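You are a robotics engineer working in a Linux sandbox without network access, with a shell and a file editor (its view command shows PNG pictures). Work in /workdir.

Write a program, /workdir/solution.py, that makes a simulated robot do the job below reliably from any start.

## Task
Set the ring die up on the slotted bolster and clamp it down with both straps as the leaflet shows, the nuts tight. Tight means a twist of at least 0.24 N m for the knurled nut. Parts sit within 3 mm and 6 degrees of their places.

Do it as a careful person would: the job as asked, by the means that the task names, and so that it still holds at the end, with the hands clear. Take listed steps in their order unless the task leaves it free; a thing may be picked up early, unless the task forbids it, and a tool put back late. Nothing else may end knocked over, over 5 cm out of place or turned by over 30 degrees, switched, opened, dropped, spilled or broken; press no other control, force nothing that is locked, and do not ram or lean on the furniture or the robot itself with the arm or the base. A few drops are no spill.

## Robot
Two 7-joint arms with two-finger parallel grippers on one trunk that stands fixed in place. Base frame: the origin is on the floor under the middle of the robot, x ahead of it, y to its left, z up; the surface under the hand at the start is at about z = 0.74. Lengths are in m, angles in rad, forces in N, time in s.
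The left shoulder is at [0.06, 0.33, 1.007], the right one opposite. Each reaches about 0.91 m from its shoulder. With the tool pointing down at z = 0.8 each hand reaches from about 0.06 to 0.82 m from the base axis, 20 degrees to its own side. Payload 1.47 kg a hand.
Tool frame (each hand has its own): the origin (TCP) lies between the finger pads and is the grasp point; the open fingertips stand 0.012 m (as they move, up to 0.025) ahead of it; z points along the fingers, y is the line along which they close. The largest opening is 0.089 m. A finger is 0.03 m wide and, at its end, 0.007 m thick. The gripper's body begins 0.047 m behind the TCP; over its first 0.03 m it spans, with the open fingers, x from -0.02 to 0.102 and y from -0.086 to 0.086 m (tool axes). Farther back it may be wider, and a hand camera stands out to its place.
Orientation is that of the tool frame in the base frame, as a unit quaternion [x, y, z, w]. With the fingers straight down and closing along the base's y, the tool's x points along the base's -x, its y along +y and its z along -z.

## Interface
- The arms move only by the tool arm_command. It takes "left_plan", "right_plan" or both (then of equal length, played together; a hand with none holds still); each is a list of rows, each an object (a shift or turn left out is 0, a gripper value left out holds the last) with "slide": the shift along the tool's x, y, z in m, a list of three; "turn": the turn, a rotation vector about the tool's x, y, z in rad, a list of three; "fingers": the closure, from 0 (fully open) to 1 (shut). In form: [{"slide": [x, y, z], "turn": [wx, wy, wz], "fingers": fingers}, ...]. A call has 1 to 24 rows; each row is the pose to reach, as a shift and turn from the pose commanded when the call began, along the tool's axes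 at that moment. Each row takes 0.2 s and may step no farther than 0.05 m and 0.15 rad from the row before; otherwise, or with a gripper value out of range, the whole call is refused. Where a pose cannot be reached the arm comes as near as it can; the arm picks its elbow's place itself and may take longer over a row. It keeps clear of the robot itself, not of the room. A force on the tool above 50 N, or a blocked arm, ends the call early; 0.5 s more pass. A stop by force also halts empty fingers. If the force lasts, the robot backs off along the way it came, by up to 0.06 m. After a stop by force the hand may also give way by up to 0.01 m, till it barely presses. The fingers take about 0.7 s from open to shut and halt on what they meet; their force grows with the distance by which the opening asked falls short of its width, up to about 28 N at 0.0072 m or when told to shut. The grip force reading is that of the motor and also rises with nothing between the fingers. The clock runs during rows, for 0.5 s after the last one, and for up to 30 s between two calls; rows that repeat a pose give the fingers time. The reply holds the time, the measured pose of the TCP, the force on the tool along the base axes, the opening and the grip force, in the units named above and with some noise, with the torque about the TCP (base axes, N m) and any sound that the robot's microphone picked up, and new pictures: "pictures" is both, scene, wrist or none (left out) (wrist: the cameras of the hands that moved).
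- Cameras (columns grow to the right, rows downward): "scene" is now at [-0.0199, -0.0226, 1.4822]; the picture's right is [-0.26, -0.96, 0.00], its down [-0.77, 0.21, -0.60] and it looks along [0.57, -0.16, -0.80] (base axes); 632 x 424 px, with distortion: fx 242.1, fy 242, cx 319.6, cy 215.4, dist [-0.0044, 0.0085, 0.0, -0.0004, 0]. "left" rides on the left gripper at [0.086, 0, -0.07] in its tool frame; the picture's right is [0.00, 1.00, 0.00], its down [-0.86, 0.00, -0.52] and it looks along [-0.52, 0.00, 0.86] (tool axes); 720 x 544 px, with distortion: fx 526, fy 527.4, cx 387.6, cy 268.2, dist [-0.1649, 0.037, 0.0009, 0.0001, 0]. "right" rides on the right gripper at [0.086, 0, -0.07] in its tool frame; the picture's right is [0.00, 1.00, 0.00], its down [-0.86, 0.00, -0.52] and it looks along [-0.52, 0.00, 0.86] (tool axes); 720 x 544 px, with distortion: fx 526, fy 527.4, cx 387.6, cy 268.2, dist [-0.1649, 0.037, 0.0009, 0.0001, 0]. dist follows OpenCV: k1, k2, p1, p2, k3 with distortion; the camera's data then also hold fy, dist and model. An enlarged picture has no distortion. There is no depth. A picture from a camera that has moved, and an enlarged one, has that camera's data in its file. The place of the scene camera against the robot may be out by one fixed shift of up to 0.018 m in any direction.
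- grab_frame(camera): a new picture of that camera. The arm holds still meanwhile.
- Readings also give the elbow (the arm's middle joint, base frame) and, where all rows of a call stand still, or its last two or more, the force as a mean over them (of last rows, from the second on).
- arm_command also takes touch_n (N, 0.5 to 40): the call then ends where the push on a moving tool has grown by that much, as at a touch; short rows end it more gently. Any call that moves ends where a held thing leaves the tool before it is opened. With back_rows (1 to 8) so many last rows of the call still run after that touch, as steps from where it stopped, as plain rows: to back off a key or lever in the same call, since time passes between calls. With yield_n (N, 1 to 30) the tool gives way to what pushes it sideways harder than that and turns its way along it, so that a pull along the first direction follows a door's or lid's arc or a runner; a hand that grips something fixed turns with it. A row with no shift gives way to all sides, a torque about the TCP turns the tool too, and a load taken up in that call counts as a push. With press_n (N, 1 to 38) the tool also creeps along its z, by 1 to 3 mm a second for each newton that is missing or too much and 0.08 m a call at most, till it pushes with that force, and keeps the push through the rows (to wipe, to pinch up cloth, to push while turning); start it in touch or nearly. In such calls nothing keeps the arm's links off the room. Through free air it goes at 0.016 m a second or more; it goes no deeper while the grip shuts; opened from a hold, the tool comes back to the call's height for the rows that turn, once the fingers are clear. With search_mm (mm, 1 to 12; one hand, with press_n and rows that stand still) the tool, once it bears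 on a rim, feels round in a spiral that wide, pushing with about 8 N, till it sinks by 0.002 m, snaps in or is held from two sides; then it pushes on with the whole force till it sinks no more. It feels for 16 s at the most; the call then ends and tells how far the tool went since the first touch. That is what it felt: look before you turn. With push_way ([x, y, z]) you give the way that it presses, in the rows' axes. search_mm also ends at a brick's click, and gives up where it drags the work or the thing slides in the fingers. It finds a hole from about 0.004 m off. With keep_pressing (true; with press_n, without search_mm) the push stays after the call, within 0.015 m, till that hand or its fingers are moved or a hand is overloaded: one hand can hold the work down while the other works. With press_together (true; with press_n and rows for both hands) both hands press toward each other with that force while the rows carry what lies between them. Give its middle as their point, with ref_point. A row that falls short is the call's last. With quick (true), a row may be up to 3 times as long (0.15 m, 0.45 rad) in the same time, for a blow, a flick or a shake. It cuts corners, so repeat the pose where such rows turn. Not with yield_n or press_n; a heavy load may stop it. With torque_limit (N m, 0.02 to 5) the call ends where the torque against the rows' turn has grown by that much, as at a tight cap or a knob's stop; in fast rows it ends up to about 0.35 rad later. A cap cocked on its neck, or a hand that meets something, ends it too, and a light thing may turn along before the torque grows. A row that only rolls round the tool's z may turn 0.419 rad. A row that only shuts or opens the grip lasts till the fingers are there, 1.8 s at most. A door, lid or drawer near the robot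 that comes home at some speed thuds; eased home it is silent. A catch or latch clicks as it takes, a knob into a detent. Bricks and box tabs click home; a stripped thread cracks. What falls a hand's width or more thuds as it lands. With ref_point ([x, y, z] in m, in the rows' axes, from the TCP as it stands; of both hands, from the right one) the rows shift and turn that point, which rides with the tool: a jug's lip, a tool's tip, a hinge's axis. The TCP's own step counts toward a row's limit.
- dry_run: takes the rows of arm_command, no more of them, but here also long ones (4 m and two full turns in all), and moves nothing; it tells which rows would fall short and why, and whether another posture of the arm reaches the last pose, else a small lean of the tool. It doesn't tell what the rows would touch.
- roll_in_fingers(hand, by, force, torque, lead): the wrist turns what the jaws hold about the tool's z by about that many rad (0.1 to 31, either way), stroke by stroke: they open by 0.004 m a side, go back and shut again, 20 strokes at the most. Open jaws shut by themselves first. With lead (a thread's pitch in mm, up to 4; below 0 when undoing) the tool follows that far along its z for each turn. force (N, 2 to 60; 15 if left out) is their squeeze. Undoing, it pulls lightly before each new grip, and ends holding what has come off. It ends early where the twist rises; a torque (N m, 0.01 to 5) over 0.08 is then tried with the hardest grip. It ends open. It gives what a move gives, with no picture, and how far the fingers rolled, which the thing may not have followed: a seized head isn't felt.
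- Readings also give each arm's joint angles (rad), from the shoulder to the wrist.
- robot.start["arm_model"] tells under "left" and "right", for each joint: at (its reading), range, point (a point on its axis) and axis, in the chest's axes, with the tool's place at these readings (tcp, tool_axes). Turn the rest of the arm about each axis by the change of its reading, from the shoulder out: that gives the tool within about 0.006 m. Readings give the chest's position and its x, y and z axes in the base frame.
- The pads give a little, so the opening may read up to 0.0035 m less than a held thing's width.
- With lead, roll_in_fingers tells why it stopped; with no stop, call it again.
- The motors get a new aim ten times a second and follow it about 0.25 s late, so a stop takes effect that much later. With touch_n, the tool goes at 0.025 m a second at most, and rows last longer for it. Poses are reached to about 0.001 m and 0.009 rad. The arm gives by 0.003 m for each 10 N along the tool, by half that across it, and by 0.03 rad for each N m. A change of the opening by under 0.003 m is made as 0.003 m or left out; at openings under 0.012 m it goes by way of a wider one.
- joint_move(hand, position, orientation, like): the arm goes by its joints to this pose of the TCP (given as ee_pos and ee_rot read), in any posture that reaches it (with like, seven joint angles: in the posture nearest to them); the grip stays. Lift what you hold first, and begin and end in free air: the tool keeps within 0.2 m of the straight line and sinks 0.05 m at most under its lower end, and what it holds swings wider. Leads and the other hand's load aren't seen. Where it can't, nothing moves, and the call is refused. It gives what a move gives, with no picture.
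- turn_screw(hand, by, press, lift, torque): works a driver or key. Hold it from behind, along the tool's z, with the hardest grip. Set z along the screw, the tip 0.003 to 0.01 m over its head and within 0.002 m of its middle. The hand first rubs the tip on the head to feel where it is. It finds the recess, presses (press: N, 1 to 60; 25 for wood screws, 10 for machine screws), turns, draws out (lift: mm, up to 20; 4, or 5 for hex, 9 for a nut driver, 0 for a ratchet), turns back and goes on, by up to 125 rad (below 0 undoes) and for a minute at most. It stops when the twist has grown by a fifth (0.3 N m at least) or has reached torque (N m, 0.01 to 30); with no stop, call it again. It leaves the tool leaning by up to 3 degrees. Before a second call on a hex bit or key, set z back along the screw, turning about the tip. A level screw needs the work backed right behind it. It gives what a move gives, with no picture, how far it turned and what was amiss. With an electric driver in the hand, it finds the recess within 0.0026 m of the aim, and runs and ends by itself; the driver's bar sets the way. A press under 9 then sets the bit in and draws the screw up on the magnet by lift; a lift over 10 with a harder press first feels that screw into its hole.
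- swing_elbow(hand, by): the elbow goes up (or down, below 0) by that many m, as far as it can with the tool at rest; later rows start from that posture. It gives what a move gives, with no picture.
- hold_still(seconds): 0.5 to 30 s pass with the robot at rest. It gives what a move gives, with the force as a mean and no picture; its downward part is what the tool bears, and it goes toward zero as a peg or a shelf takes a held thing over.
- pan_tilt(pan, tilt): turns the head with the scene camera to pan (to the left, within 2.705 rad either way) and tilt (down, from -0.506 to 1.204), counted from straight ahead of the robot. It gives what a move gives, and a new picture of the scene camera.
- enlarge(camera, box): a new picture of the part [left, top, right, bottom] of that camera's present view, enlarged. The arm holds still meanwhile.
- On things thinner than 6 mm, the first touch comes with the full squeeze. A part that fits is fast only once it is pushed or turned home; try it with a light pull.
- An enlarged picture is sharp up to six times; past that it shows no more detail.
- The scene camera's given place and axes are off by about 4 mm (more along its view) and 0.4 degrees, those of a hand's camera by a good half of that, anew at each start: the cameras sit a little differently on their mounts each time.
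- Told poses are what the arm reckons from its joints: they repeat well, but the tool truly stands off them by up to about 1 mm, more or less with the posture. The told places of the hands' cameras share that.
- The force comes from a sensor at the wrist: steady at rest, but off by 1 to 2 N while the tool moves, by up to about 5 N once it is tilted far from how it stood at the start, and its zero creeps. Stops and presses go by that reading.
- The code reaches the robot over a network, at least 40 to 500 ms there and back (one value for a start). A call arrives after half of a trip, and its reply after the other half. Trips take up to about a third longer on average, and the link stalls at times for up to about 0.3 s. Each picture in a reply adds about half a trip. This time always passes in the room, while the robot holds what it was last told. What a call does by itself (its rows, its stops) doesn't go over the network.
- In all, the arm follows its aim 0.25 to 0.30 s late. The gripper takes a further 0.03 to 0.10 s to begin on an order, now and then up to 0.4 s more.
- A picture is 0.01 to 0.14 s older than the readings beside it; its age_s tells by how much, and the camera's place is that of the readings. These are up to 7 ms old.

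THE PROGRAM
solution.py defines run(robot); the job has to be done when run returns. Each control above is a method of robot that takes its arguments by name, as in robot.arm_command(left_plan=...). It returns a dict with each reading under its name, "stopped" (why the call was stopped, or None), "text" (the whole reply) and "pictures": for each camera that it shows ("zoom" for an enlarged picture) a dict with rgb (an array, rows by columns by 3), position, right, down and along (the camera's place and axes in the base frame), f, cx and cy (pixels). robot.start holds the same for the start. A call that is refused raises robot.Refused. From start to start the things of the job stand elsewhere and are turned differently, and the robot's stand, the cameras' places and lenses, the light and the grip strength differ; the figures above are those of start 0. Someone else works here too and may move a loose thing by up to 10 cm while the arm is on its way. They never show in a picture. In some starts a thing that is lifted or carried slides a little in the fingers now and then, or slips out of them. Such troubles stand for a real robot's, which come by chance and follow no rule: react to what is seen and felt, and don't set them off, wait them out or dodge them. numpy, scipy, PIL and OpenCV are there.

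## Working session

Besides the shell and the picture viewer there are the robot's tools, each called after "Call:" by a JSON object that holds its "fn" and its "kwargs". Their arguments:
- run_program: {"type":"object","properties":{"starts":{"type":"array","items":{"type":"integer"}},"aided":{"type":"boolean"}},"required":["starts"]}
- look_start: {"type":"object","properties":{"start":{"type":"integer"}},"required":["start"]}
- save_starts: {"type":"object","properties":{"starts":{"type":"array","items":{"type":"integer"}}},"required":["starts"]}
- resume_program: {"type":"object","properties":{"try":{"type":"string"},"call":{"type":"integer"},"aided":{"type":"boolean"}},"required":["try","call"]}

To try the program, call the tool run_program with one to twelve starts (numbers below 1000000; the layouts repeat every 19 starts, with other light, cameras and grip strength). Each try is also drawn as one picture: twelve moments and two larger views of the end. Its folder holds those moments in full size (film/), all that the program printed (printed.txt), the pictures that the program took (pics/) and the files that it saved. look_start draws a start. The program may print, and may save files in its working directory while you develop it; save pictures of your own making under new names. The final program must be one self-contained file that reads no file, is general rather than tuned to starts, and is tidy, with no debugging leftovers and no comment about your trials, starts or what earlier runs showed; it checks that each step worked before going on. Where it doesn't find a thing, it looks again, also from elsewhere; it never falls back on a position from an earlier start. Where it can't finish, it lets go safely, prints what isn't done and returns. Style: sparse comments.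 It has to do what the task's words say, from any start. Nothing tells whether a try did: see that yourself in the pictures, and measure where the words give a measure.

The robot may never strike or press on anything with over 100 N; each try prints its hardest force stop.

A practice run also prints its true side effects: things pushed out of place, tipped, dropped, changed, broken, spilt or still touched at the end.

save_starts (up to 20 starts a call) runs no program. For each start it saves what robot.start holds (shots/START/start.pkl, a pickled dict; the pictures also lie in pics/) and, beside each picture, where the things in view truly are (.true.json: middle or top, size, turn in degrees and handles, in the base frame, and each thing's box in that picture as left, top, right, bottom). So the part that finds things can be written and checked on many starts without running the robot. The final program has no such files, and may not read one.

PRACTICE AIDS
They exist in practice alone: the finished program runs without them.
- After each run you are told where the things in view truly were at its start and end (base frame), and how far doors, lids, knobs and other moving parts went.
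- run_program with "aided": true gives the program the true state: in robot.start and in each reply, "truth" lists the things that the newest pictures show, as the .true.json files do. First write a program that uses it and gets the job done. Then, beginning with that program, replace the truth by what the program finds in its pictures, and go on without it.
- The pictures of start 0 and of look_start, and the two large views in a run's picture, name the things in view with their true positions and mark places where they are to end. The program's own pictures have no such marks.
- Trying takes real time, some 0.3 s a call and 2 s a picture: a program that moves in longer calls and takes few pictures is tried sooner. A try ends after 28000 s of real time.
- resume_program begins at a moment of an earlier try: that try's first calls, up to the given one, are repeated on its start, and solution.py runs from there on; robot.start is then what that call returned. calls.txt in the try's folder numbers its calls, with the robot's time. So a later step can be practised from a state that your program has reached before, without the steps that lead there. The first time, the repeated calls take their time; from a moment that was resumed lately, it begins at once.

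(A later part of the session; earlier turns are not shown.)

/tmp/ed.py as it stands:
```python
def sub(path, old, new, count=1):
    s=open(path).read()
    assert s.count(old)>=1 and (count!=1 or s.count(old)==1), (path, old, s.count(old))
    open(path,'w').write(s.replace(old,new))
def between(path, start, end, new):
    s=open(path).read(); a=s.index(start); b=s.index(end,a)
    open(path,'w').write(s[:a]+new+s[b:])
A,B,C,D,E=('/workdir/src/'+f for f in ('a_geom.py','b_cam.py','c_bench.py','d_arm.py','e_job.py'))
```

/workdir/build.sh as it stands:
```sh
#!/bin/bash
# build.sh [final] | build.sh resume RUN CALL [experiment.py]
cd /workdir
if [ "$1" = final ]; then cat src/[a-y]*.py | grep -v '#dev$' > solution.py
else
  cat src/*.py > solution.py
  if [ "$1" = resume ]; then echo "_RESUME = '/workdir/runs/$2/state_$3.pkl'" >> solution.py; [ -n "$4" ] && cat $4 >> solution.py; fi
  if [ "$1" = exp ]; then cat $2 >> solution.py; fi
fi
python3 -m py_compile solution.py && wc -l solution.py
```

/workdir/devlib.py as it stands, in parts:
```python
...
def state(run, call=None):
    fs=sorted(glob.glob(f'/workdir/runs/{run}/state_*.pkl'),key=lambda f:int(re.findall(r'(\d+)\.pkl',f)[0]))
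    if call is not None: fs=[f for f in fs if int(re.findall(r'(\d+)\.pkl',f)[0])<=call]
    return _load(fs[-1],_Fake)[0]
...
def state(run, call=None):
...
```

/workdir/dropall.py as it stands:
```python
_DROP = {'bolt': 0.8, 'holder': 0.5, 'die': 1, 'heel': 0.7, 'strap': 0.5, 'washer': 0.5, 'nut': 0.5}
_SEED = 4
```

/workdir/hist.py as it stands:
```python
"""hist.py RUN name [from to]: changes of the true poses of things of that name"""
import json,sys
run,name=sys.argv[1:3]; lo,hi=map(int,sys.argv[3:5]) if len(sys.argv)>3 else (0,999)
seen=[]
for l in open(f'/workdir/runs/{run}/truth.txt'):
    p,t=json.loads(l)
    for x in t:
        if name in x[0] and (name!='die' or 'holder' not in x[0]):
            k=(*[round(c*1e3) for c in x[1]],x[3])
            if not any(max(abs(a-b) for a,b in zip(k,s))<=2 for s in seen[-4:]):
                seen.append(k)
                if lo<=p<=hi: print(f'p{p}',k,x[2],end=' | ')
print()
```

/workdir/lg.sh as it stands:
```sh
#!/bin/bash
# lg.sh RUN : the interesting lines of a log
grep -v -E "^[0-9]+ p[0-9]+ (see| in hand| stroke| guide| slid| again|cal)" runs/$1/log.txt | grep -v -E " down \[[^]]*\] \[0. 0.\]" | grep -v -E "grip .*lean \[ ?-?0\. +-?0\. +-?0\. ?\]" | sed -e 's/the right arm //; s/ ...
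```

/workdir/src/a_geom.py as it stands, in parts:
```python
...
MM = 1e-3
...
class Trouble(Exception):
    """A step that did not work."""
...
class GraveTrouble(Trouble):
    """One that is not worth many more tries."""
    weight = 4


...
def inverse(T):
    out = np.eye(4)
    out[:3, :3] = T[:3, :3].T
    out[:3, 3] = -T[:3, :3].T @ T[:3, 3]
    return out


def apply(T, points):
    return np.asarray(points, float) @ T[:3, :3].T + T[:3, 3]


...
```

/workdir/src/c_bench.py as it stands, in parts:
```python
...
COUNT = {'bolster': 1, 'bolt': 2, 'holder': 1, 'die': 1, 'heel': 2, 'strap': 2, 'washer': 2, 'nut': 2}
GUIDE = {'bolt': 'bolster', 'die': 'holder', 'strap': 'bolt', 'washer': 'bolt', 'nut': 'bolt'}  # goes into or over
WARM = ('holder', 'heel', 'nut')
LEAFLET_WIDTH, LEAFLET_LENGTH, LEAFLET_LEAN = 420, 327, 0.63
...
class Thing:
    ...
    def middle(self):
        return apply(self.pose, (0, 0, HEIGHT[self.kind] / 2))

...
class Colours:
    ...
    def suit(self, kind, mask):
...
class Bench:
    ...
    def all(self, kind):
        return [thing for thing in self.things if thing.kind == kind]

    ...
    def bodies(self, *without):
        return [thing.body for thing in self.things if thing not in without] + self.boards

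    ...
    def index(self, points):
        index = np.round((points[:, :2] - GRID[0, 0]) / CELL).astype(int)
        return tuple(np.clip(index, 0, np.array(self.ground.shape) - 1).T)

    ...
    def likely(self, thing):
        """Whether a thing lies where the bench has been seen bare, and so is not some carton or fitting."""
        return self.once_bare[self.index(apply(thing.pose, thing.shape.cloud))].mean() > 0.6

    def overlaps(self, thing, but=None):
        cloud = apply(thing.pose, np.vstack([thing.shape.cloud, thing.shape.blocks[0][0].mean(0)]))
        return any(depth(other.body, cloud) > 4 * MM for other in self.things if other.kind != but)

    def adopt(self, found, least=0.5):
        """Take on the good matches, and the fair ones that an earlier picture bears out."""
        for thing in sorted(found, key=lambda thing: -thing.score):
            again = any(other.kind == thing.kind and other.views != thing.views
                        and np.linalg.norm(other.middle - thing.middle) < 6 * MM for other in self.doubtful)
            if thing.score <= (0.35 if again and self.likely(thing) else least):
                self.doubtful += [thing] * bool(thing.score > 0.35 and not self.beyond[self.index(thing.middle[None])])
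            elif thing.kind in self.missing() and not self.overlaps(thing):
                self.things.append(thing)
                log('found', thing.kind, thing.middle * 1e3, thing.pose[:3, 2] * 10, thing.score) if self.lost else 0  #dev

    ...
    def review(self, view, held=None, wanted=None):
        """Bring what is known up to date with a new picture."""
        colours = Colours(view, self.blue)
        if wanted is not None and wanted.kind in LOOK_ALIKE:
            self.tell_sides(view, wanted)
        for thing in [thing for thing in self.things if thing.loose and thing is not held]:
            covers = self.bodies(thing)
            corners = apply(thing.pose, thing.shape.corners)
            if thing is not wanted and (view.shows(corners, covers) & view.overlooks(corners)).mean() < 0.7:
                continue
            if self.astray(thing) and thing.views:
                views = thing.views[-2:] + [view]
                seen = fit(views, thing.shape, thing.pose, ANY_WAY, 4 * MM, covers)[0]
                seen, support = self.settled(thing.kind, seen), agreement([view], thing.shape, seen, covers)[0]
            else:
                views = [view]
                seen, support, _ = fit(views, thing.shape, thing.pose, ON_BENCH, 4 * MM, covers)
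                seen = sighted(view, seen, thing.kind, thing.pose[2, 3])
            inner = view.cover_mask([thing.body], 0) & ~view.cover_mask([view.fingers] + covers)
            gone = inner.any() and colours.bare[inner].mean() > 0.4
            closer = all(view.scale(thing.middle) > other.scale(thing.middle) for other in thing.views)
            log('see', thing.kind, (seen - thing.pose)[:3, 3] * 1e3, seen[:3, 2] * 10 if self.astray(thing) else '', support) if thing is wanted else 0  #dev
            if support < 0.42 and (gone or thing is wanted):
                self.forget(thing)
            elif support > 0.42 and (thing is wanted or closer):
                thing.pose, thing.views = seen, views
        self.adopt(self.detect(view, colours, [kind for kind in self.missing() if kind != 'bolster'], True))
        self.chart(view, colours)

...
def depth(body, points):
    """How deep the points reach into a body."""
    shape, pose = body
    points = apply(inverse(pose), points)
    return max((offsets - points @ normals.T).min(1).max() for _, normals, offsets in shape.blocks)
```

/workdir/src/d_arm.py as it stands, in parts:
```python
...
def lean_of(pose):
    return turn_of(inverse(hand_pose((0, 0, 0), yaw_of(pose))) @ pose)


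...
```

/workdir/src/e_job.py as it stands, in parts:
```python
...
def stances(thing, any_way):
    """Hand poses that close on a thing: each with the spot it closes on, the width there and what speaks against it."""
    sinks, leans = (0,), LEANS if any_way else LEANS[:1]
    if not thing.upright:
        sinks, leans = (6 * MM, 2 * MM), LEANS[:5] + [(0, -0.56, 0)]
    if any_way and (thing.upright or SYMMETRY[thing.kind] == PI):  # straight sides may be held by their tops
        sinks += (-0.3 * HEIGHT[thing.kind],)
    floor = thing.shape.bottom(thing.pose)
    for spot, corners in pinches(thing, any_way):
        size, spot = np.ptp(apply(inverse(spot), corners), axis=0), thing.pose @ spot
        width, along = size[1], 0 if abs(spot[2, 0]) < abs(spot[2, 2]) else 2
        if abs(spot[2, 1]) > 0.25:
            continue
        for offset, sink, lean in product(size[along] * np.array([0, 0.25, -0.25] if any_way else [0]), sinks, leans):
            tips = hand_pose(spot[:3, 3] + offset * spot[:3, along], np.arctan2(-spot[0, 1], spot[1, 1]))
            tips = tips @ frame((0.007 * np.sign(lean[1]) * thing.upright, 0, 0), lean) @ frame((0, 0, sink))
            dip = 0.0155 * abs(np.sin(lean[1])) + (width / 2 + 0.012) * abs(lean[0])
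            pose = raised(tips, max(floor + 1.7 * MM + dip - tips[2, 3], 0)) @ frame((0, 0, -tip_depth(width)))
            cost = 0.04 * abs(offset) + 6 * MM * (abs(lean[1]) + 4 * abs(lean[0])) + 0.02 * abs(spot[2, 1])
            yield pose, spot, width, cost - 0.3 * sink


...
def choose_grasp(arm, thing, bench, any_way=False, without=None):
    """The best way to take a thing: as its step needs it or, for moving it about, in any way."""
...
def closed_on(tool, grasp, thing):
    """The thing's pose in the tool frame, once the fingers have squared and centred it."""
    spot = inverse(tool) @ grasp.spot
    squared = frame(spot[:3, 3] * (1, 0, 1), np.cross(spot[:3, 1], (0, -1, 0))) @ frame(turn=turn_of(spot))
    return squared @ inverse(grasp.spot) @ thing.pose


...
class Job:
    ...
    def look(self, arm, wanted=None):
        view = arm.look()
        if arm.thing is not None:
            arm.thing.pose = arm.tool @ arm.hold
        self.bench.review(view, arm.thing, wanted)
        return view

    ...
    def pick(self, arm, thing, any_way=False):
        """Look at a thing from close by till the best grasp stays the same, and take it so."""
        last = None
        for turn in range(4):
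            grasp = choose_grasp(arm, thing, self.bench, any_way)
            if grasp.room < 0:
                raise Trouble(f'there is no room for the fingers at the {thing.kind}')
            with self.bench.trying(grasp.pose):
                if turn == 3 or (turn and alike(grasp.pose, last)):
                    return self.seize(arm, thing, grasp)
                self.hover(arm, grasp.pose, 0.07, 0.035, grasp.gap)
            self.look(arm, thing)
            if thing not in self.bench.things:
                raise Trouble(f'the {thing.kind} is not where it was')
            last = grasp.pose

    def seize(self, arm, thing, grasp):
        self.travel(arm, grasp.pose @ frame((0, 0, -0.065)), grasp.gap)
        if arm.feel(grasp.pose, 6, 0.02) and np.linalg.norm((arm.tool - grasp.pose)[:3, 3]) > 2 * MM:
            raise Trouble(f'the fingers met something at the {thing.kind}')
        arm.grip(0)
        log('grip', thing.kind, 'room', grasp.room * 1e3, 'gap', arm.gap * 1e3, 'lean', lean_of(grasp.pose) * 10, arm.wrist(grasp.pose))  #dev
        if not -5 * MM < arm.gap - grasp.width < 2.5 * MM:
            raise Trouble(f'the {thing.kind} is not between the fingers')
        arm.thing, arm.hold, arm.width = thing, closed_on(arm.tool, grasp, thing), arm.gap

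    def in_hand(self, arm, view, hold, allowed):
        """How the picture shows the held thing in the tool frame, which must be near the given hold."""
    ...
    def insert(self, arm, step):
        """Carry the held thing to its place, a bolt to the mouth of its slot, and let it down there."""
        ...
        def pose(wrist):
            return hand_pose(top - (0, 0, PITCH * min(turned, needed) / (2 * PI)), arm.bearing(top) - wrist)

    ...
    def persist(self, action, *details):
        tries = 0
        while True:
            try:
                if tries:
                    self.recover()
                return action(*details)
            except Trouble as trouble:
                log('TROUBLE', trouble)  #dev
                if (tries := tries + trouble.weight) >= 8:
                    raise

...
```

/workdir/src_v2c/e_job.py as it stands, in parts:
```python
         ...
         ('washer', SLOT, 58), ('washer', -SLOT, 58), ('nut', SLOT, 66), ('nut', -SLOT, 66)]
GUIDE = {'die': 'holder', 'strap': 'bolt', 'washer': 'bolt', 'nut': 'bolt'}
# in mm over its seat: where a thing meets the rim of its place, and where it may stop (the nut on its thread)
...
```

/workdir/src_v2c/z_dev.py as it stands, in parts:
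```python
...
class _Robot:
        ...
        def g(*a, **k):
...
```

View /workdir/dbg/m.png

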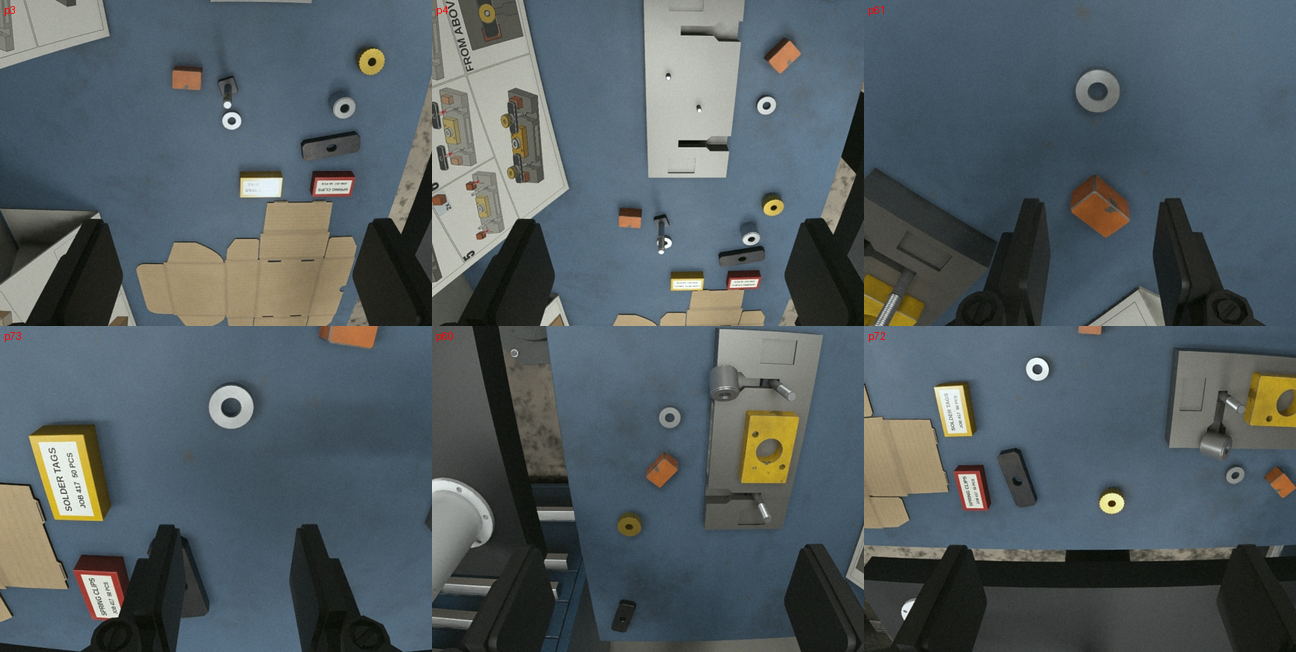

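```bash
cd /workdir && python3 - <<'E'
exec(open('/tmp/ed.py').read())
between(C,"    def overlaps(self, thing, but=None):","    def adopt(",'''    def overlaps(self, thing, but=()):
        cloud = apply(thing.pose, np.vstack([thing.shape.cloud, thing.shape.blocks[0][0].mean(0)]))
        return any(depth(other.body, cloud) > 3 * MM for other in self.things if other.kind not in but)

    def borne(self, thing):
        cloud = apply(thing.pose, thing.shape.cloud)
        return cloud[:, 2].min() < self.z + MM or any(depth(body, cloud) > -5 * MM for body in self.bodies())

    def refuted(self, thing):
        """Whether a like match has come to nothing at a close look."""
        return any(other.kind == thing.kind and other.score < 0.6 and other.pose[:3, 2] @ thing.pose[:3, 2] > 0.95
                   and np.linalg.norm(other.middle - thing.middle) < 0.015 for other in self.lost)

''')
sub(C,"""                if support > best.score and share > 1.2 and colours.suit(kind, inner) and self.likely(thing) \\
                        and not self.overlaps(thing, GUIDE.get(kind)):
""","""                if support > best.score and share > 1.2 and colours.suit(kind, inner) and self.likely(thing) \\
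                        and self.borne(thing) and not self.refuted(thing) \\
                        and not self.overlaps(thing, ('bolster', GUIDE.get(kind))):
""")
sub(C,"""                self.doubtful += [thing] * bool(thing.score > 0.35 and not self.beyond[self.index(thing.middle[None])])
""","""                if thing.score > 0.35 and not self.beyond[self.index(thing.middle[None])] and not self.refuted(thing):
                    self.doubtful.append(thing)
""")
sub(C,"GUIDE = {'bolt': 'bolster', 'die'","GUIDE = {'die'")
sub(C,"  # goes into or over\n","  # what a thing goes into or over\n")
sub(C,"""                thing.pose, thing.views = seen, views
""","""                thing.pose, thing.views = seen, views
""")
sub(E,"""        arm.thing, arm.hold, arm.width = thing, closed_on(arm.tool, grasp, thing), arm.gap
""","""        arm.thing, arm.hold, arm.width = thing, closed_on(arm.tool, grasp, thing), arm.gap
        thing.score = 1.0
""")
sub(E,"""            if thing not in self.bench.things:
                raise Trouble(f'the {thing.kind} is not where it was')
            last""","""            if thing not in self.bench.things or not (any_way or thing.upright):
                raise Trouble(f'the {thing.kind} does not lie as it did')
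            last""")
sub(E,"for offset, sink, lean in product(size[along] * np.array([0, 0.25, -0.25] if any_way else [0]), sinks, leans):",
"""farthest = max(0.012, 0.25 * size[along])
        for offset, sink, lean in product(farthest * np.array([0, 0.5, -0.5, 1, -1] if any_way else [0]), sinks, leans):""")
sub(E,"""            yield pose, spot, width, cost - 0.3 * sink
""","""            if abs((inverse(pose) @ spot)[0, 3]) < farthest + 1.5 * MM:
                yield pose, spot, width, cost - 0.3 * sink
""")
sub(E,"if (tries := tries + trouble.weight) >= 8:","if (tries := tries + trouble.weight) >= 12:")
sub(A,"    weight = 4","    weight = 5")
E
cat > /tmp/wall.py <<'E'
import sys; sys.path.insert(0,'/workdir')
from devlib import *
import time
job=state('030_start105',304); b=job.bench; b.awkward=[]
t=[t for t in b.all('heel') if t.loose][0]
print(t.middle)
for arm in (job.right,job.left):
    t0=time.time(); g=choose_grasp(arm,t,b,True); print(g.room,g.merit,g.width,lean_of(g.pose) if g.pose is not None else 0,(inverse(g.pose)@g.spot)[:3,3] if g.pose is not None else 0,time.time()-t0)
E
export OMP_NUM_THREADS=1 OPENBLAS_NUM_THREADS=1; ls runs/030_start105/state*; python3 /tmp/wall.py
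```

```text
runs/030_start105/state_141.pkl
runs/030_start105/state_2.pkl
runs/030_start105/state_213.pkl
runs/030_start105/state_258.pkl
runs/030_start105/state_304.pkl
runs/030_start105/state_60.pkl
[ 0.49587104 -0.25688884  0.75100511]
0.0027582957966994807 0.0024677587276037832 0.036000000000000004 [0. 0. 0.] [ 0.012      -0.          0.02425864] 0.5179686546325684
-0.0016760927487517313 -0.00422664435230409 0.036000000000000004 [-0.    0.35 -0.  ] [-0.01221696  0.          0.01981498] 0.2513582706451416
```

```bash
cd /workdir && export OMP_NUM_THREADS=1 OPENBLAS_NUM_THREADS=1; python3 /tmp/plan.py 18 | cut -c1-20 | tr '\n' ';'; sed -i 's/_SEED = 4/_SEED = 5/' dropall.py; ./build.sh exp dropall.py
```

```text
bolt [0.  1.7] ok 0s;bolt [0.  1.7] ok 0s;die [0.  1.6] ok 0s ;die [0.  1.6] ok 0s ;heel [0.  1.6] ok 0s;heel [0.  1.6] ok 0s;heel [1.6 0. ] ok 0s;heel [1.6 0. ] ok 0s;holder [0.  3.1] ok ;holder [0.  3.1] ok ;nut [0.  1.6] ok 0s ;nut [0.  1.6] ok 0s ;nut [0.  3.1] ok 1s ;nut [0.  3.1] ok 2s ;strap [1.6 0. ] ok 0;strap [1.6 0. ] ok 0;washer [0.  1.6] ok ;washer [0.  1.6] ok ;1792 solution.py
```

Call:
{"fn": "run_program", "kwargs": {"starts": [114,115,117,118,120,121], "aided": true}}

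```text
start 114: the program ran to its end; ended at 1520 s after 209 calls; force stops 0; side effects: cl bolt1 on the floor; picture: runs/031_start114/film.png
truly, at the start (base frame, m): die holder middle [0.394, 0.029, 0.749], turned -177.0 degrees; ring die middle [0.643, -0.452, 0.754], turned -49.0 degrees; tee bolt middle [0.653, 0.113, 0.776], turned 169.0 degrees; heel block middle [0.496, -0.267, 0.75], turned 18.0 degrees; clamp strap middle [0.709, -0.178, 0.746], turned -113.0 degrees; thick washer middle [0.431, -0.127, 0.744], turned -36.0 degrees; tee bolt middle [0.392, -0.212, 0.776], turned -178.0 degrees; heel block middle [0.498, -0.202, 0.75], turned -131.0 degrees; clamp strap middle [0.516, -0.519, 0.746], turned 171.0 degrees; thick washer middle [0.697, -0.457, 0.744], turned -119.0 degrees; knurled nut middle [0.482, 0.047, 0.749], turned -2.0 degrees; knurled nut middle [0.533, -0.386, 0.749], turned -107.0 degrees; slotted bolster middle [0.589, -0.16, 0.76], turned -90.0 degrees; clip carton middle [0.468, 0.22, 0.749], turned 0.0 degrees; tag carton middle [0.578, 0.22, 0.749], turned 0.0 degrees; brown mailer right inner wall middle [0.511, 0.291, 0.741], turned to 0.0 degrees (shut 90.0, open 0.0)
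truly, at the end (base frame, m): die holder middle [0.394, 0.029, 0.749], turned -177.0 degrees; tee bolt middle [0.598, -0.231, 0.784], turned 90.0 degrees; heel block middle [0.496, -0.267, 0.75], turned 18.0 degrees; clamp strap middle [0.709, -0.178, 0.746], turned -113.0 degrees; thick washer middle [0.431, -0.127, 0.744], turned -36.0 degrees; tee bolt middle [0.521, -0.144, 0.008], turned 170.0 degrees; heel block middle [0.498, -0.202, 0.75], turned -131.0 degrees; clamp strap middle [0.516, -0.519, 0.746], turned 171.0 degrees; knurled nut middle [0.482, 0.047, 0.749], turned -2.0 degrees; knurled nut middle [0.533, -0.386, 0.749], turned -107.0 degrees; brown mailer left front ear middle [0.422, 0.611, 0.741], turned to -0.0 degrees (shut 90.0, open 0.0); brown mailer left inner wall middle [0.511, 0.689, 0.741], turned to 0.0 degrees (shut 90.0, open 0.0); brown mailer left outer wall middle [0.511, 0.62, 0.741], turned to -0.0 degrees (shut 90.0, open 0.0); brown mailer front wall middle [0.421, 0.49, 0.741], turned to 0.0 degrees (shut 90.0, open 0.0)
truly, parts that move: brown mailer right inner wall turns from 90 (shut) to 0 (open) degrees: 0 at the start, 0 to 0 on the way, 0 at the end; brown mailer left front ear turns from 90 (shut) to 0 (open) degrees: -0 at the start, -0 to -0 on the way, -0 at the end; brown mailer left inner wall turns from 90 (shut) to 0 (open) degrees: 0 at the start, 0 to 0 on the way, 0 at the end; brown mailer left outer wall turns from 90 (shut) to 0 (open) degrees: -0 at the start, -0 to -0 on the way, -0 at the end; brown mailer left wall top turns from 90 (shut) to 0 (open) degrees: 0 at the start, 0 to 0 on the way, 0 at the end; brown mailer front wall turns from 90 (shut) to 0 (open) degrees: 0 at the start, 0 to 0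 on the way, 0 at the end; brown mailer right wall top turns from 90 (shut) to 0 (open) degrees: 0 at the start, 0 to 0 on the way, 0 at the end; brown mailer right front ear turns from 90 (shut) to 0 (open) degrees: -0 at the start, -0 to -0 on the way, -0 at the end
Stopped: no bolt was found.
Not done: left bolt, holder, die, right heel, left heel, right strap, left strap, right washer, left washer, right nut, left nut.

start 115: the program ran to its end; ended at 1052 s after 461 calls; force stops 0; side effects: none; picture: runs/031_start115/film.png
truly, at the start (base frame, m): die holder middle [0.383, -0.45, 0.749], turned 107.0 degrees; ring die middle [0.485, -0.356, 0.754], turned -162.0 degrees; tee bolt middle [0.67, -0.168, 0.776], turned 93.0 degrees; heel block middle [0.442, -0.218, 0.75], turned 33.0 degrees; clamp strap middle [0.367, 0.006, 0.746], turned -116.0 degrees; thick washer middle [0.33, -0.075, 0.744], turned -98.0 degrees; tee bolt middle [0.504, -0.529, 0.776], turned -141.0 degrees; heel block middle [0.516, -0.462, 0.75], turned -93.0 degrees; clamp strap middle [0.61, -0.332, 0.746], turned 171.0 degrees; thick washer middle [0.369, -0.22, 0.744], turned 176.0 degrees; knurled nut middle [0.636, 0.049, 0.749], turned -120.0 degrees; knurled nut middle [0.67, -0.254, 0.749], turned 100.0 degrees; slotted bolster middle [0.539, -0.16, 0.76], turned -90.0 degrees; clip carton middle [0.418, 0.22, 0.749], turned 0.0 degrees; tag carton middle [0.528, 0.22, 0.749], turned 0.0 degrees; ear defenders middle [0.1, -0.85, 1.001], turned 170.0 degrees
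truly, at the end (base frame, m): die holder middle [0.548, -0.16, 0.777], turned 90.0 degrees; ring die middle [0.549, -0.16, 0.782], turned -87.0 degrees; tee bolt middle [0.549, -0.232, 0.785], turned 89.0 degrees; heel block middle [0.549, -0.266, 0.775], turned 89.0 degrees; clamp strap middle [0.548, -0.088, 0.792], turned 90.0 degrees; tee bolt middle [0.548, -0.088, 0.785], turned 177.0 degrees; heel block middle [0.549, -0.054, 0.775], turned -90.0 degrees; clamp strap middle [0.548, -0.233, 0.792], turned -91.0 degrees; thick washer middle [0.549, -0.233, 0.802], turned -171.0 degrees; knurled nut middle [0.549, -0.232, 0.815], turned 144.0 degrees; knurled nut middle [0.548, -0.088, 0.815], turned 111.0 degrees; brown mailer left front ear middle [0.372, 0.611, 0.741], turned to -0.0 degrees (shut 90.0, open 0.0); brown mailer left wall top middle [0.461, 0.655, 0.741], turned to 0.0 degrees (shut 90.0, open 0.0); brown mailer left inner wall middle [0.461, 0.689, 0.741], turned to 0.0 degrees (shut 90.0, open 0.0); brown mailer left outer wall middle [0.461, 0.62, 0.741], turned to -0.0 degrees (shut 90.0, open 0.0); brown mailer front wall middle [0.371, 0.49, 0.741], turned to 0.0 degrees (shut 90.0, open 0.0)
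truly, parts that move: brown mailer left front ear turns from 90 (shut) to 0 (open) degrees: -0 at the start, -0 to -0 on the way, -0 at the end; brown mailer left wall top turns from 90 (shut) to 0 (open) degrees: 0 at the start, 0 to 0 on the way, 0 at the end; brown mailer left inner wall turns from 90 (shut) to 0 (open) degrees: 0 at the start, 0 to 0 on the way, 0 at the end; brown mailer left outer wall turns from 90 (shut) to 0 (open) degrees: -0 at the start, -0 to -0 on the way, -0 at the end; brown mailer right inner wall turns from 90 (shut) to 0 (open) degrees: 0 at the start, 0 to 0 on the way, 0 at the end; brown mailer front wall turns from 90 (shut) to 0 (open) degrees: 0 at the start, 0 to 0 on the way, 0 at the end
460 p109 DONE
The die is set up and clamped.

start 117: the program ran to its end; ended at 986 s after 451 calls; force stops 0; side effects: none; picture: runs/031_start117/film.png
truly, at the start (base frame, m): die holder middle [0.408, -0.206, 0.749], turned -102.0 degrees; ring die middle [0.457, -0.418, 0.754], turned -48.0 degrees; tee bolt middle [0.652, -0.283, 0.776], turned -164.0 degrees; heel block middle [0.368, 0.006, 0.75], turned 111.0 degrees; clamp strap middle [0.483, 0.022, 0.746], turned -111.0 degrees; tee bolt middle [0.65, -0.389, 0.776], turned -106.0 degrees; heel block middle [0.516, -0.446, 0.75], turned -132.0 degrees; clamp strap middle [0.36, -0.396, 0.746], turned -126.0 degrees; thick washer middle [0.427, -0.499, 0.744], turned -169.0 degrees; knurled nut middle [0.645, -0.035, 0.749], turned -57.0 degrees; knurled nut middle [0.493, -0.543, 0.749], turned -112.0 degrees; clip carton middle [0.418, 0.17, 0.749], turned 0.0 degrees; tag carton middle [0.528, 0.17, 0.749], turned 0.0 degrees; slotted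 bolster middle [0.539, -0.21, 0.76], turned -90.0 degrees; brown mailer right inner wall middle [0.462, 0.241, 0.741], turned to 0.0 degrees (shut 90.0, open 0.0); brown mailer right wall top middle [0.462, 0.275, 0.741], turned to 0.0 degrees (shut 90.0, open 0.0)
truly, at the end (base frame, m): die holder middle [0.548, -0.21, 0.777], turned -90.0 degrees; ring die middle [0.549, -0.21, 0.782], turned -15.0 degrees; tee bolt middle [0.548, -0.282, 0.785], turned 177.0 degrees; heel block middle [0.549, -0.316, 0.775], turned 90.0 degrees; clamp strap middle [0.549, -0.138, 0.792], turned -90.0 degrees; thick washer middle [0.548, -0.283, 0.802], turned 82.0 degrees; tee bolt middle [0.548, -0.138, 0.785], turned 177.0 degrees; clamp strap middle [0.548, -0.283, 0.792], turned -91.0 degrees; knurled nut middle [0.548, -0.138, 0.815], turned -116.0 degrees; knurled nut middle [0.548, -0.282, 0.815], turned 153.0 degrees; brown mailer left front ear middle [0.372, 0.561, 0.741], turned to -0.0 degrees (shut 90.0, open 0.0); brown mailer left inner wall middle [0.462, 0.639, 0.741], turned to 0.0 degrees (shut 90.0, open 0.0); brown mailer left outer wall middle [0.462, 0.57, 0.741], turned to -0.0 degrees (shut 90.0, open 0.0); brown mailer front wall middle [0.371, 0.44, 0.741], turned to 0.0 degrees (shut 90.0, open 0.0); brown mailer left back ear middle [0.551, 0.561, 0.741], turned to 0.0 degrees (shut 90.0, open 0.0); slotted bolster middle [0.539, -0.21, 0.76], turned -90.0 degrees
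truly, parts that move: brown mailer right inner wall turns from 90 (shut) to 0 (open) degrees: 0 at the start, 0 to 0 on the way, 0 at the end; brown mailer right wall top turns from 90 (shut) to 0 (open) degrees: 0 at the start, 0 to 0 on the way, 0 at the end; brown mailer left front ear turns from 90 (shut) to 0 (open) degrees: -0 at the start, -0 to -0 on the way, -0 at the end; brown mailer left inner wall turns from 90 (shut) to 0 (open) degrees: 0 at the start, 0 to 0 on the way, 0 at the end; brown mailer left outer wall turns from 90 (shut) to 0 (open) degrees: -0 at the start, -0 to -0 on the way, -0 at the end; brown mailer front wall turns from 90 (shut) to 0 (open) degrees: 0 at the start, 0 to 0 on the way, 0 at the end; brown mailer left wall top turns from 90 (shut) to 0 (open) degrees: 0 at the start, 0 to 0 on the way, 0 at the end; brown mailer left back ear turns from 90 (shut) to 0 (open) degrees: 0 at the start, 0 to 0 on the way, 0 at the end
450 p95 DONE
The die is set up and clamped.

start 118: the program ran to its end; ended at 1060 s after 449 calls; force stops 0; side effects: none; picture: runs/031_start118/film.png
truly, at the start (base frame, m): die holder middle [0.381, -0.125, 0.749], turned 71.0 degrees; ring die middle [0.434, -0.383, 0.754], turned -140.0 degrees; tee bolt middle [0.355, 0.063, 0.776], turned -65.0 degrees; heel block middle [0.445, 0.052, 0.75], turned 101.0 degrees; clamp strap middle [0.565, 0.023, 0.746], turned -26.0 degrees; thick washer middle [0.433, -0.034, 0.744], turned 75.0 degrees; tee bolt middle [0.653, -0.25, 0.776], turned -74.0 degrees; heel block middle [0.442, -0.283, 0.75], turned -14.0 degrees; clamp strap middle [0.574, -0.394, 0.746], turned 122.0 degrees; thick washer middle [0.543,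 -0.494, 0.744], turned -121.0 degrees; knurled nut middle [0.697, -0.181, 0.749], turned 172.0 degrees; knurled nut middle [0.376, -0.522, 0.749], turned -159.0 degrees; clip carton middle [0.418, 0.17, 0.749], turned 0.0 degrees; tag carton middle [0.528, 0.17, 0.749], turned 0.0 degrees; slotted bolster middle [0.539, -0.21, 0.76], turned -90.0 degrees; brown mailer right inner wall middle [0.461, 0.241, 0.741], turned to 0.0 degrees (shut 90.0, open 0.0)
truly, at the end (base frame, m): die holder middle [0.548, -0.21, 0.777], turned 90.0 degrees; ring die middle [0.548, -0.21, 0.782], turned -118.0 degrees; tee bolt middle [0.548, -0.282, 0.785], turned -93.0 degrees; heel block middle [0.548, -0.103, 0.775], turned 91.0 degrees; clamp strap middle [0.548, -0.139, 0.792], turned -90.0 degrees; thick washer middle [0.548, -0.282, 0.802], turned -3.0 degrees; tee bolt middle [0.548, -0.138, 0.785], turned -93.0 degrees; heel block middle [0.549, -0.316, 0.775], turned -90.0 degrees; clamp strap middle [0.548, -0.282, 0.792], turned 90.0 degrees; knurled nut middle [0.548, -0.282, 0.815], turned 151.0 degrees; knurled nut middle [0.548, -0.138, 0.815], turned -104.0 degrees; brown mailer left front ear middle [0.372, 0.561, 0.741], turned to -0.0 degrees (shut 90.0, open 0.0); brown mailer left inner wall middle [0.461, 0.639, 0.741], turned to 0.0 degrees (shut 90.0, open 0.0); brown mailer left wall top middle [0.461, 0.605, 0.741], turned to 0.0 degrees (shut 90.0, open 0.0); brown mailer left outer wall middle [0.461, 0.57, 0.741], turned to -0.0 degrees (shut 90.0, open 0.0); brown mailer front wall middle [0.371, 0.44, 0.741], turned to 0.0 degrees (shut 90.0, open 0.0)
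truly, parts that move: brown mailer right inner wall turns from 90 (shut) to 0 (open) degrees: 0 at the start, 0 to 0 on the way, 0 at the end; brown mailer left front ear turns from 90 (shut) to 0 (open) degrees: -0 at the start, -0 to -0 on the way, -0 at the end; brown mailer left inner wall turns from 90 (shut) to 0 (open) degrees: 0 at the start, 0 to 0 on the way, 0 at the end; brown mailer left wall top turns from 90 (shut) to 0 (open) degrees: 0 at the start, 0 to 0 on the way, 0 at the end; brown mailer left outer wall turns from 90 (shut) to 0 (open) degrees: -0 at the start, -0 to -0 on the way, -0 at the end; brown mailer front wall turns from 90 (shut) to 0 (open) degrees: 0 at the start, 0 to 0 on the way, 0 at the end; brown mailer right wall top turns from 90 (shut) to 0 (open) degrees: 0 at the start, 0 to 0 on the way, 0 at the end; brown mailer right front ear turns from 90 (shut) to 0 (open) degrees: -0 at the start, -0 to -0 on the way, -0 at the end
446 p103 DONE
The die is set up and clamped.

start 120: the program ran to its end; ended at 994 s after 400 calls; force stops 0; side effects: none; picture: runs/031_start120/film.png
truly, at the start (base frame, m): die holder middle [0.403, -0.177, 0.749], turned -95.0 degrees; ring die middle [0.585, -0.438, 0.754], turned 36.0 degrees; tee bolt middle [0.431, 0.041, 0.776], turned -147.0 degrees; heel block middle [0.731, 0.104, 0.75], turned -151.0 degrees; clamp strap middle [0.715, -0.261, 0.746], turned 65.0 degrees; thick washer middle [0.535, 0.105, 0.744], turned 130.0 degrees; tee bolt middle [0.481, -0.202, 0.776], turned -98.0 degrees; heel block middle [0.682, -0.402, 0.75], turned 79.0 degrees; clamp strap middle [0.641, -0.52, 0.746], turned 169.0 degrees; thick washer middle [0.516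, -0.483, 0.744], turned -65.0 degrees; knurled nut middle [0.453, -0.063, 0.749], turned 129.0 degrees; knurled nut middle [0.428, -0.45, 0.749], turned -53.0 degrees; slotted bolster middle [0.589, -0.21, 0.76], turned -90.0 degrees; clip carton middle [0.468, 0.17, 0.749], turned 0.0 degrees; tag carton middle [0.578, 0.17, 0.749], turned 0.0 degrees; brown mailer right inner wall middle [0.511, 0.241, 0.741], turned to 0.0 degrees (shut 90.0, open 0.0)
truly, at the end (base frame, m): die holder middle [0.598, -0.21, 0.777], turned -90.0 degrees; ring die middle [0.598, -0.21, 0.782], turned -167.0 degrees; heel block middle [0.599, -0.104, 0.775], turned 90.0 degrees; clamp strap middle [0.598, -0.283, 0.792], turned 90.0 degrees; thick washer middle [0.598, -0.282, 0.802], turned 11.0 degrees; tee bolt middle [0.598, -0.138, 0.785], turned -93.0 degrees; clamp strap middle [0.598, -0.139, 0.792], turned -90.0 degrees; knurled nut middle [0.598, -0.282, 0.815], turned 129.0 degrees; knurled nut middle [0.598, -0.138, 0.815], turned -35.0 degrees; brown mailer left front ear middle [0.422, 0.561, 0.741], turned to -0.0 degrees (shut 90.0, open 0.0); brown mailer left inner wall middle [0.511, 0.639, 0.741], turned to 0.0 degrees (shut 90.0, open 0.0); brown mailer left wall top middle [0.511, 0.605, 0.741], turned to 0.0 degrees (shut 90.0, open 0.0); brown mailer left outer wall middle [0.511, 0.57, 0.741], turned to -0.0 degrees (shut 90.0, open 0.0); brown mailer front wall middle [0.421, 0.44, 0.741], turned to 0.0 degrees (shut 90.0, open 0.0)
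truly, parts that move: brown mailer right inner wall turns from 90 (shut) to 0 (open) degrees: 0 at the start, 0 to 0 on the way, 0 at the end; brown mailer left front ear turns from 90 (shut) to 0 (open) degrees: -0 at the start, -0 to -0 on the way, -0 at the end; brown mailer left inner wall turns from 90 (shut) to 0 (open) degrees: 0 at the start, 0 to 0 on the way, 0 at the end; brown mailer left wall top turns from 90 (shut) to 0 (open) degrees: 0 at the start, 0 to 0 on the way, 0 at the end; brown mailer left outer wall turns from 90 (shut) to 0 (open) degrees: -0 at the start, -0 to -0 on the way, -0 at the end; brown mailer front wall turns from 90 (shut) to 0 (open) degrees: 0 at the start, 0 to 0 on the way, 0 at the end; brown mailer right wall top turns from 90 (shut) to 0 (open) degrees: 0 at the start, 0 to 0 on the way, 0 at the end; brown mailer right outer wall turns from 90 (shut) to 0 (open) degrees: -0 at the start, -0 to -0 on the way, -0 at the end
396 p90 DONE
The die is set up and clamped.

start 121: the program ran to its end; ended at 1013 s after 452 calls; force stops 0; side effects: none; picture: runs/031_start121/film.png
truly, at the start (base frame, m): die holder middle [0.312, -0.298, 0.749], turned -104.0 degrees; ring die middle [0.344, 0.019, 0.754], turned 56.0 degrees; tee bolt middle [0.273, -0.142, 0.776], turned -30.0 degrees; heel block middle [0.243, 0.022, 0.75], turned 172.0 degrees; clamp strap middle [0.317, 0.135, 0.746], turned 86.0 degrees; thick washer middle [0.348, -0.112, 0.744], turned -76.0 degrees; tee bolt middle [0.299, -0.057, 0.776], turned 120.0 degrees; heel block middle [0.375, -0.379, 0.75], turned 101.0 degrees; clamp strap middle [0.509, -0.446, 0.746], turned -15.0 degrees; thick washer middle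 [0.448, -0.379, 0.744], turned 71.0 degrees; knurled nut middle [0.387, 0.129, 0.749], turned -42.0 degrees; knurled nut middle [0.513, -0.329, 0.749], turned -20.0 degrees; slotted bolster middle [0.439, -0.16, 0.76], turned -90.0 degrees; tag carton middle [0.428, 0.22, 0.749], turned 0.0 degrees; clip carton middle [0.318, 0.22, 0.749], turned 0.0 degrees; leaflet middle [0.699, -0.289, 0.873], turned -85.0 degrees
truly, at the end (base frame, m): die holder middle [0.448, -0.16, 0.777], turned -90.0 degrees; ring die middle [0.449, -0.159, 0.782], turned 109.0 degrees; tee bolt middle [0.448, -0.088, 0.785], turned -3.0 degrees; heel block middle [0.448, -0.054, 0.775], turned 90.0 degrees; clamp strap middle [0.448, -0.232, 0.792], turned 90.0 degrees; tee bolt middle [0.447, -0.232, 0.785], turned 177.0 degrees; heel block middle [0.447, -0.265, 0.775], turned 90.0 degrees; clamp strap middle [0.448, -0.088, 0.792], turned 90.0 degrees; thick washer middle [0.447, -0.232, 0.802], turned 159.0 degrees; knurled nut middle [0.448, -0.088, 0.815], turned -109.0 degrees; knurled nut middle [0.447, -0.232, 0.815], turned 0.0 degrees; brown mailer left wall top middle [0.362, 0.655, 0.741], turned to 0.0 degrees (shut 90.0, open 0.0); brown mailer left inner wall middle [0.362, 0.689, 0.741], turned to 0.0 degrees (shut 90.0, open 0.0); brown mailer left outer wall middle [0.362, 0.62, 0.741], turned to -0.0 degrees (shut 90.0, open 0.0); brown mailer left back ear middle [0.451, 0.611, 0.741], turned to 0.0 degrees (shut 90.0, open 0.0); leaflet middle [0.699, -0.289, 0.873], turned -85.0 degrees
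truly, parts that move: brown mailer left wall top turns from 90 (shut) to 0 (open) degrees: 0 at the start, 0 to 0 on the way, 0 at the end; brown mailer left inner wall turns from 90 (shut) to 0 (open) degrees: 0 at the start, 0 to 0 on the way, 0 at the end; brown mailer left outer wall turns from 90 (shut) to 0 (open) degrees: -0 at the start, -0 to -0 on the way, -0 at the end; brown mailer left front ear turns from 90 (shut) to 0 (open) degrees: -0 at the start, -0 to -0 on the way, -0 at the end; brown mailer right inner wall turns from 90 (shut) to 0 (open) degrees: 0 at the start, 0 to 0 on the way, 0 at the end; brown mailer right wall top turns from 90 (shut) to 0 (open) degrees: 0 at the start, 0 to 0 on the way, 0 at the end; brown mailer left back ear turns from 90 (shut) to 0 (open) degrees: 0 at the start, 0 to 0 on the way, 0 at the end
449 p106 DONE
The die is set up and clamped.
```

```bash
cd /workdir && ./lg.sh 031_start114 | head -30 | cut -c1-100; python3 hist.py 031_start114 bolt | cut -c1-600; for r in runs/031_*; do echo "$r: $(grep -c DROP $r/log.txt) forced; $(grep TROUBLE $r/log.txt | grep -v 'TROUBLE the held thing left' | cut -d' ' -f1,4- | cut -c1-75 | tr '\n' ';')"; done
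```

```text
27 p8 DROP bolt 2 9
27 p8 TROUBLE the held thing left the tool
27 p8 lost bolt [ 432.5 -230. 776.5]
61 p21 relay bolt right 6.00
66 p22 grip bolt room 6.00 gap 9.50 lean [-0. 2. 0.] -0.48
70 p23 put down [ 0.1 0.1 -0. ] lean [ 0. 2. -0.] 0.90
122 p42 sits bolt [-0.4 0.8 0. ] [0. 0. 2.8] 0.85
152 p55 TROUBLE no bolt was found
180 p68 TROUBLE no bolt was found
208 p81 TROUBLE no bolt was found
209 p81 real time 2303.19 cpu 1062.32
p1 (653, 113, 776, 0) 169.0 | p1 (392, -212, 776, 0) -178.0 | p9 (521, -144, 8, 96) 170.0 | p23 (542, 72, 838, 0) 89.0 | p24 (588, 60, 776, 0) 89.0 | p41 (546, -276, 871, 0) 90.0 | p42 (598, -231, 784, 0) 90.0 | p42 (521, -144, 8, 96) 170.0 | 
runs/031_start114: 1 forced; 27 the right arm the held thing left the tool;152 no bolt was found;180 no bolt was found;208 no bolt was found;
runs/031_start115: 6 forced; 27 the right arm the held thing left the tool;111 the right arm the held thing left the tool;150 the right arm the held thing left the tool;205 the right arm the held thing left the tool;245 the right arm the held thing left the tool;267 the washer does not lie as it did;299 the nut does not lie as it did;328 the right arm the held thing left the tool;
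runs/031_start117: 4 forced; 27 the right arm the held thing left the tool;38 the right arm stopped in row 4 (right hand): the held thing left the too;77 the right arm the held thing left the tool;146 the right arm the held thing left the tool;178 the die did not go in;272 the right arm stopped in row 4 (right hand): the held thing left the to;309 the right arm the held thing left the tool;
runs/031_start118: 10 forced; 29 the right arm the held thing left the tool;69 the right arm the held thing left the tool;112 the right arm the held thing left the tool;136 the right arm the held thing left the tool;162 the right arm the held thing left the tool;187 the right arm the held thing left the tool;211 the right arm the held thing left the tool;236 the right arm the held thing left the tool;275 the right arm the held thing left the tool;318 the right arm the held thing left the tool;
runs/031_start120: 5 forced; 44 the right arm the held thing left the tool;113 the right arm the held thing left the tool;139 the right arm the held thing left the tool;233 the right arm the held thing left the tool;337 the right arm the held thing left the tool;
runs/031_start121: 7 forced; 19 the bolster was not felt;38 the bolster was not felt;60 the bolt does not lie as it did;69 the right arm the held thing left the tool;167 the right arm the held thing left the tool;194 the right arm the held thing left the tool;219 the right arm the held thing left the tool;244 the right arm the held thing left the tool;283 the right arm the held thing left the tool;307 the right arm the held thing left the tool;
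```

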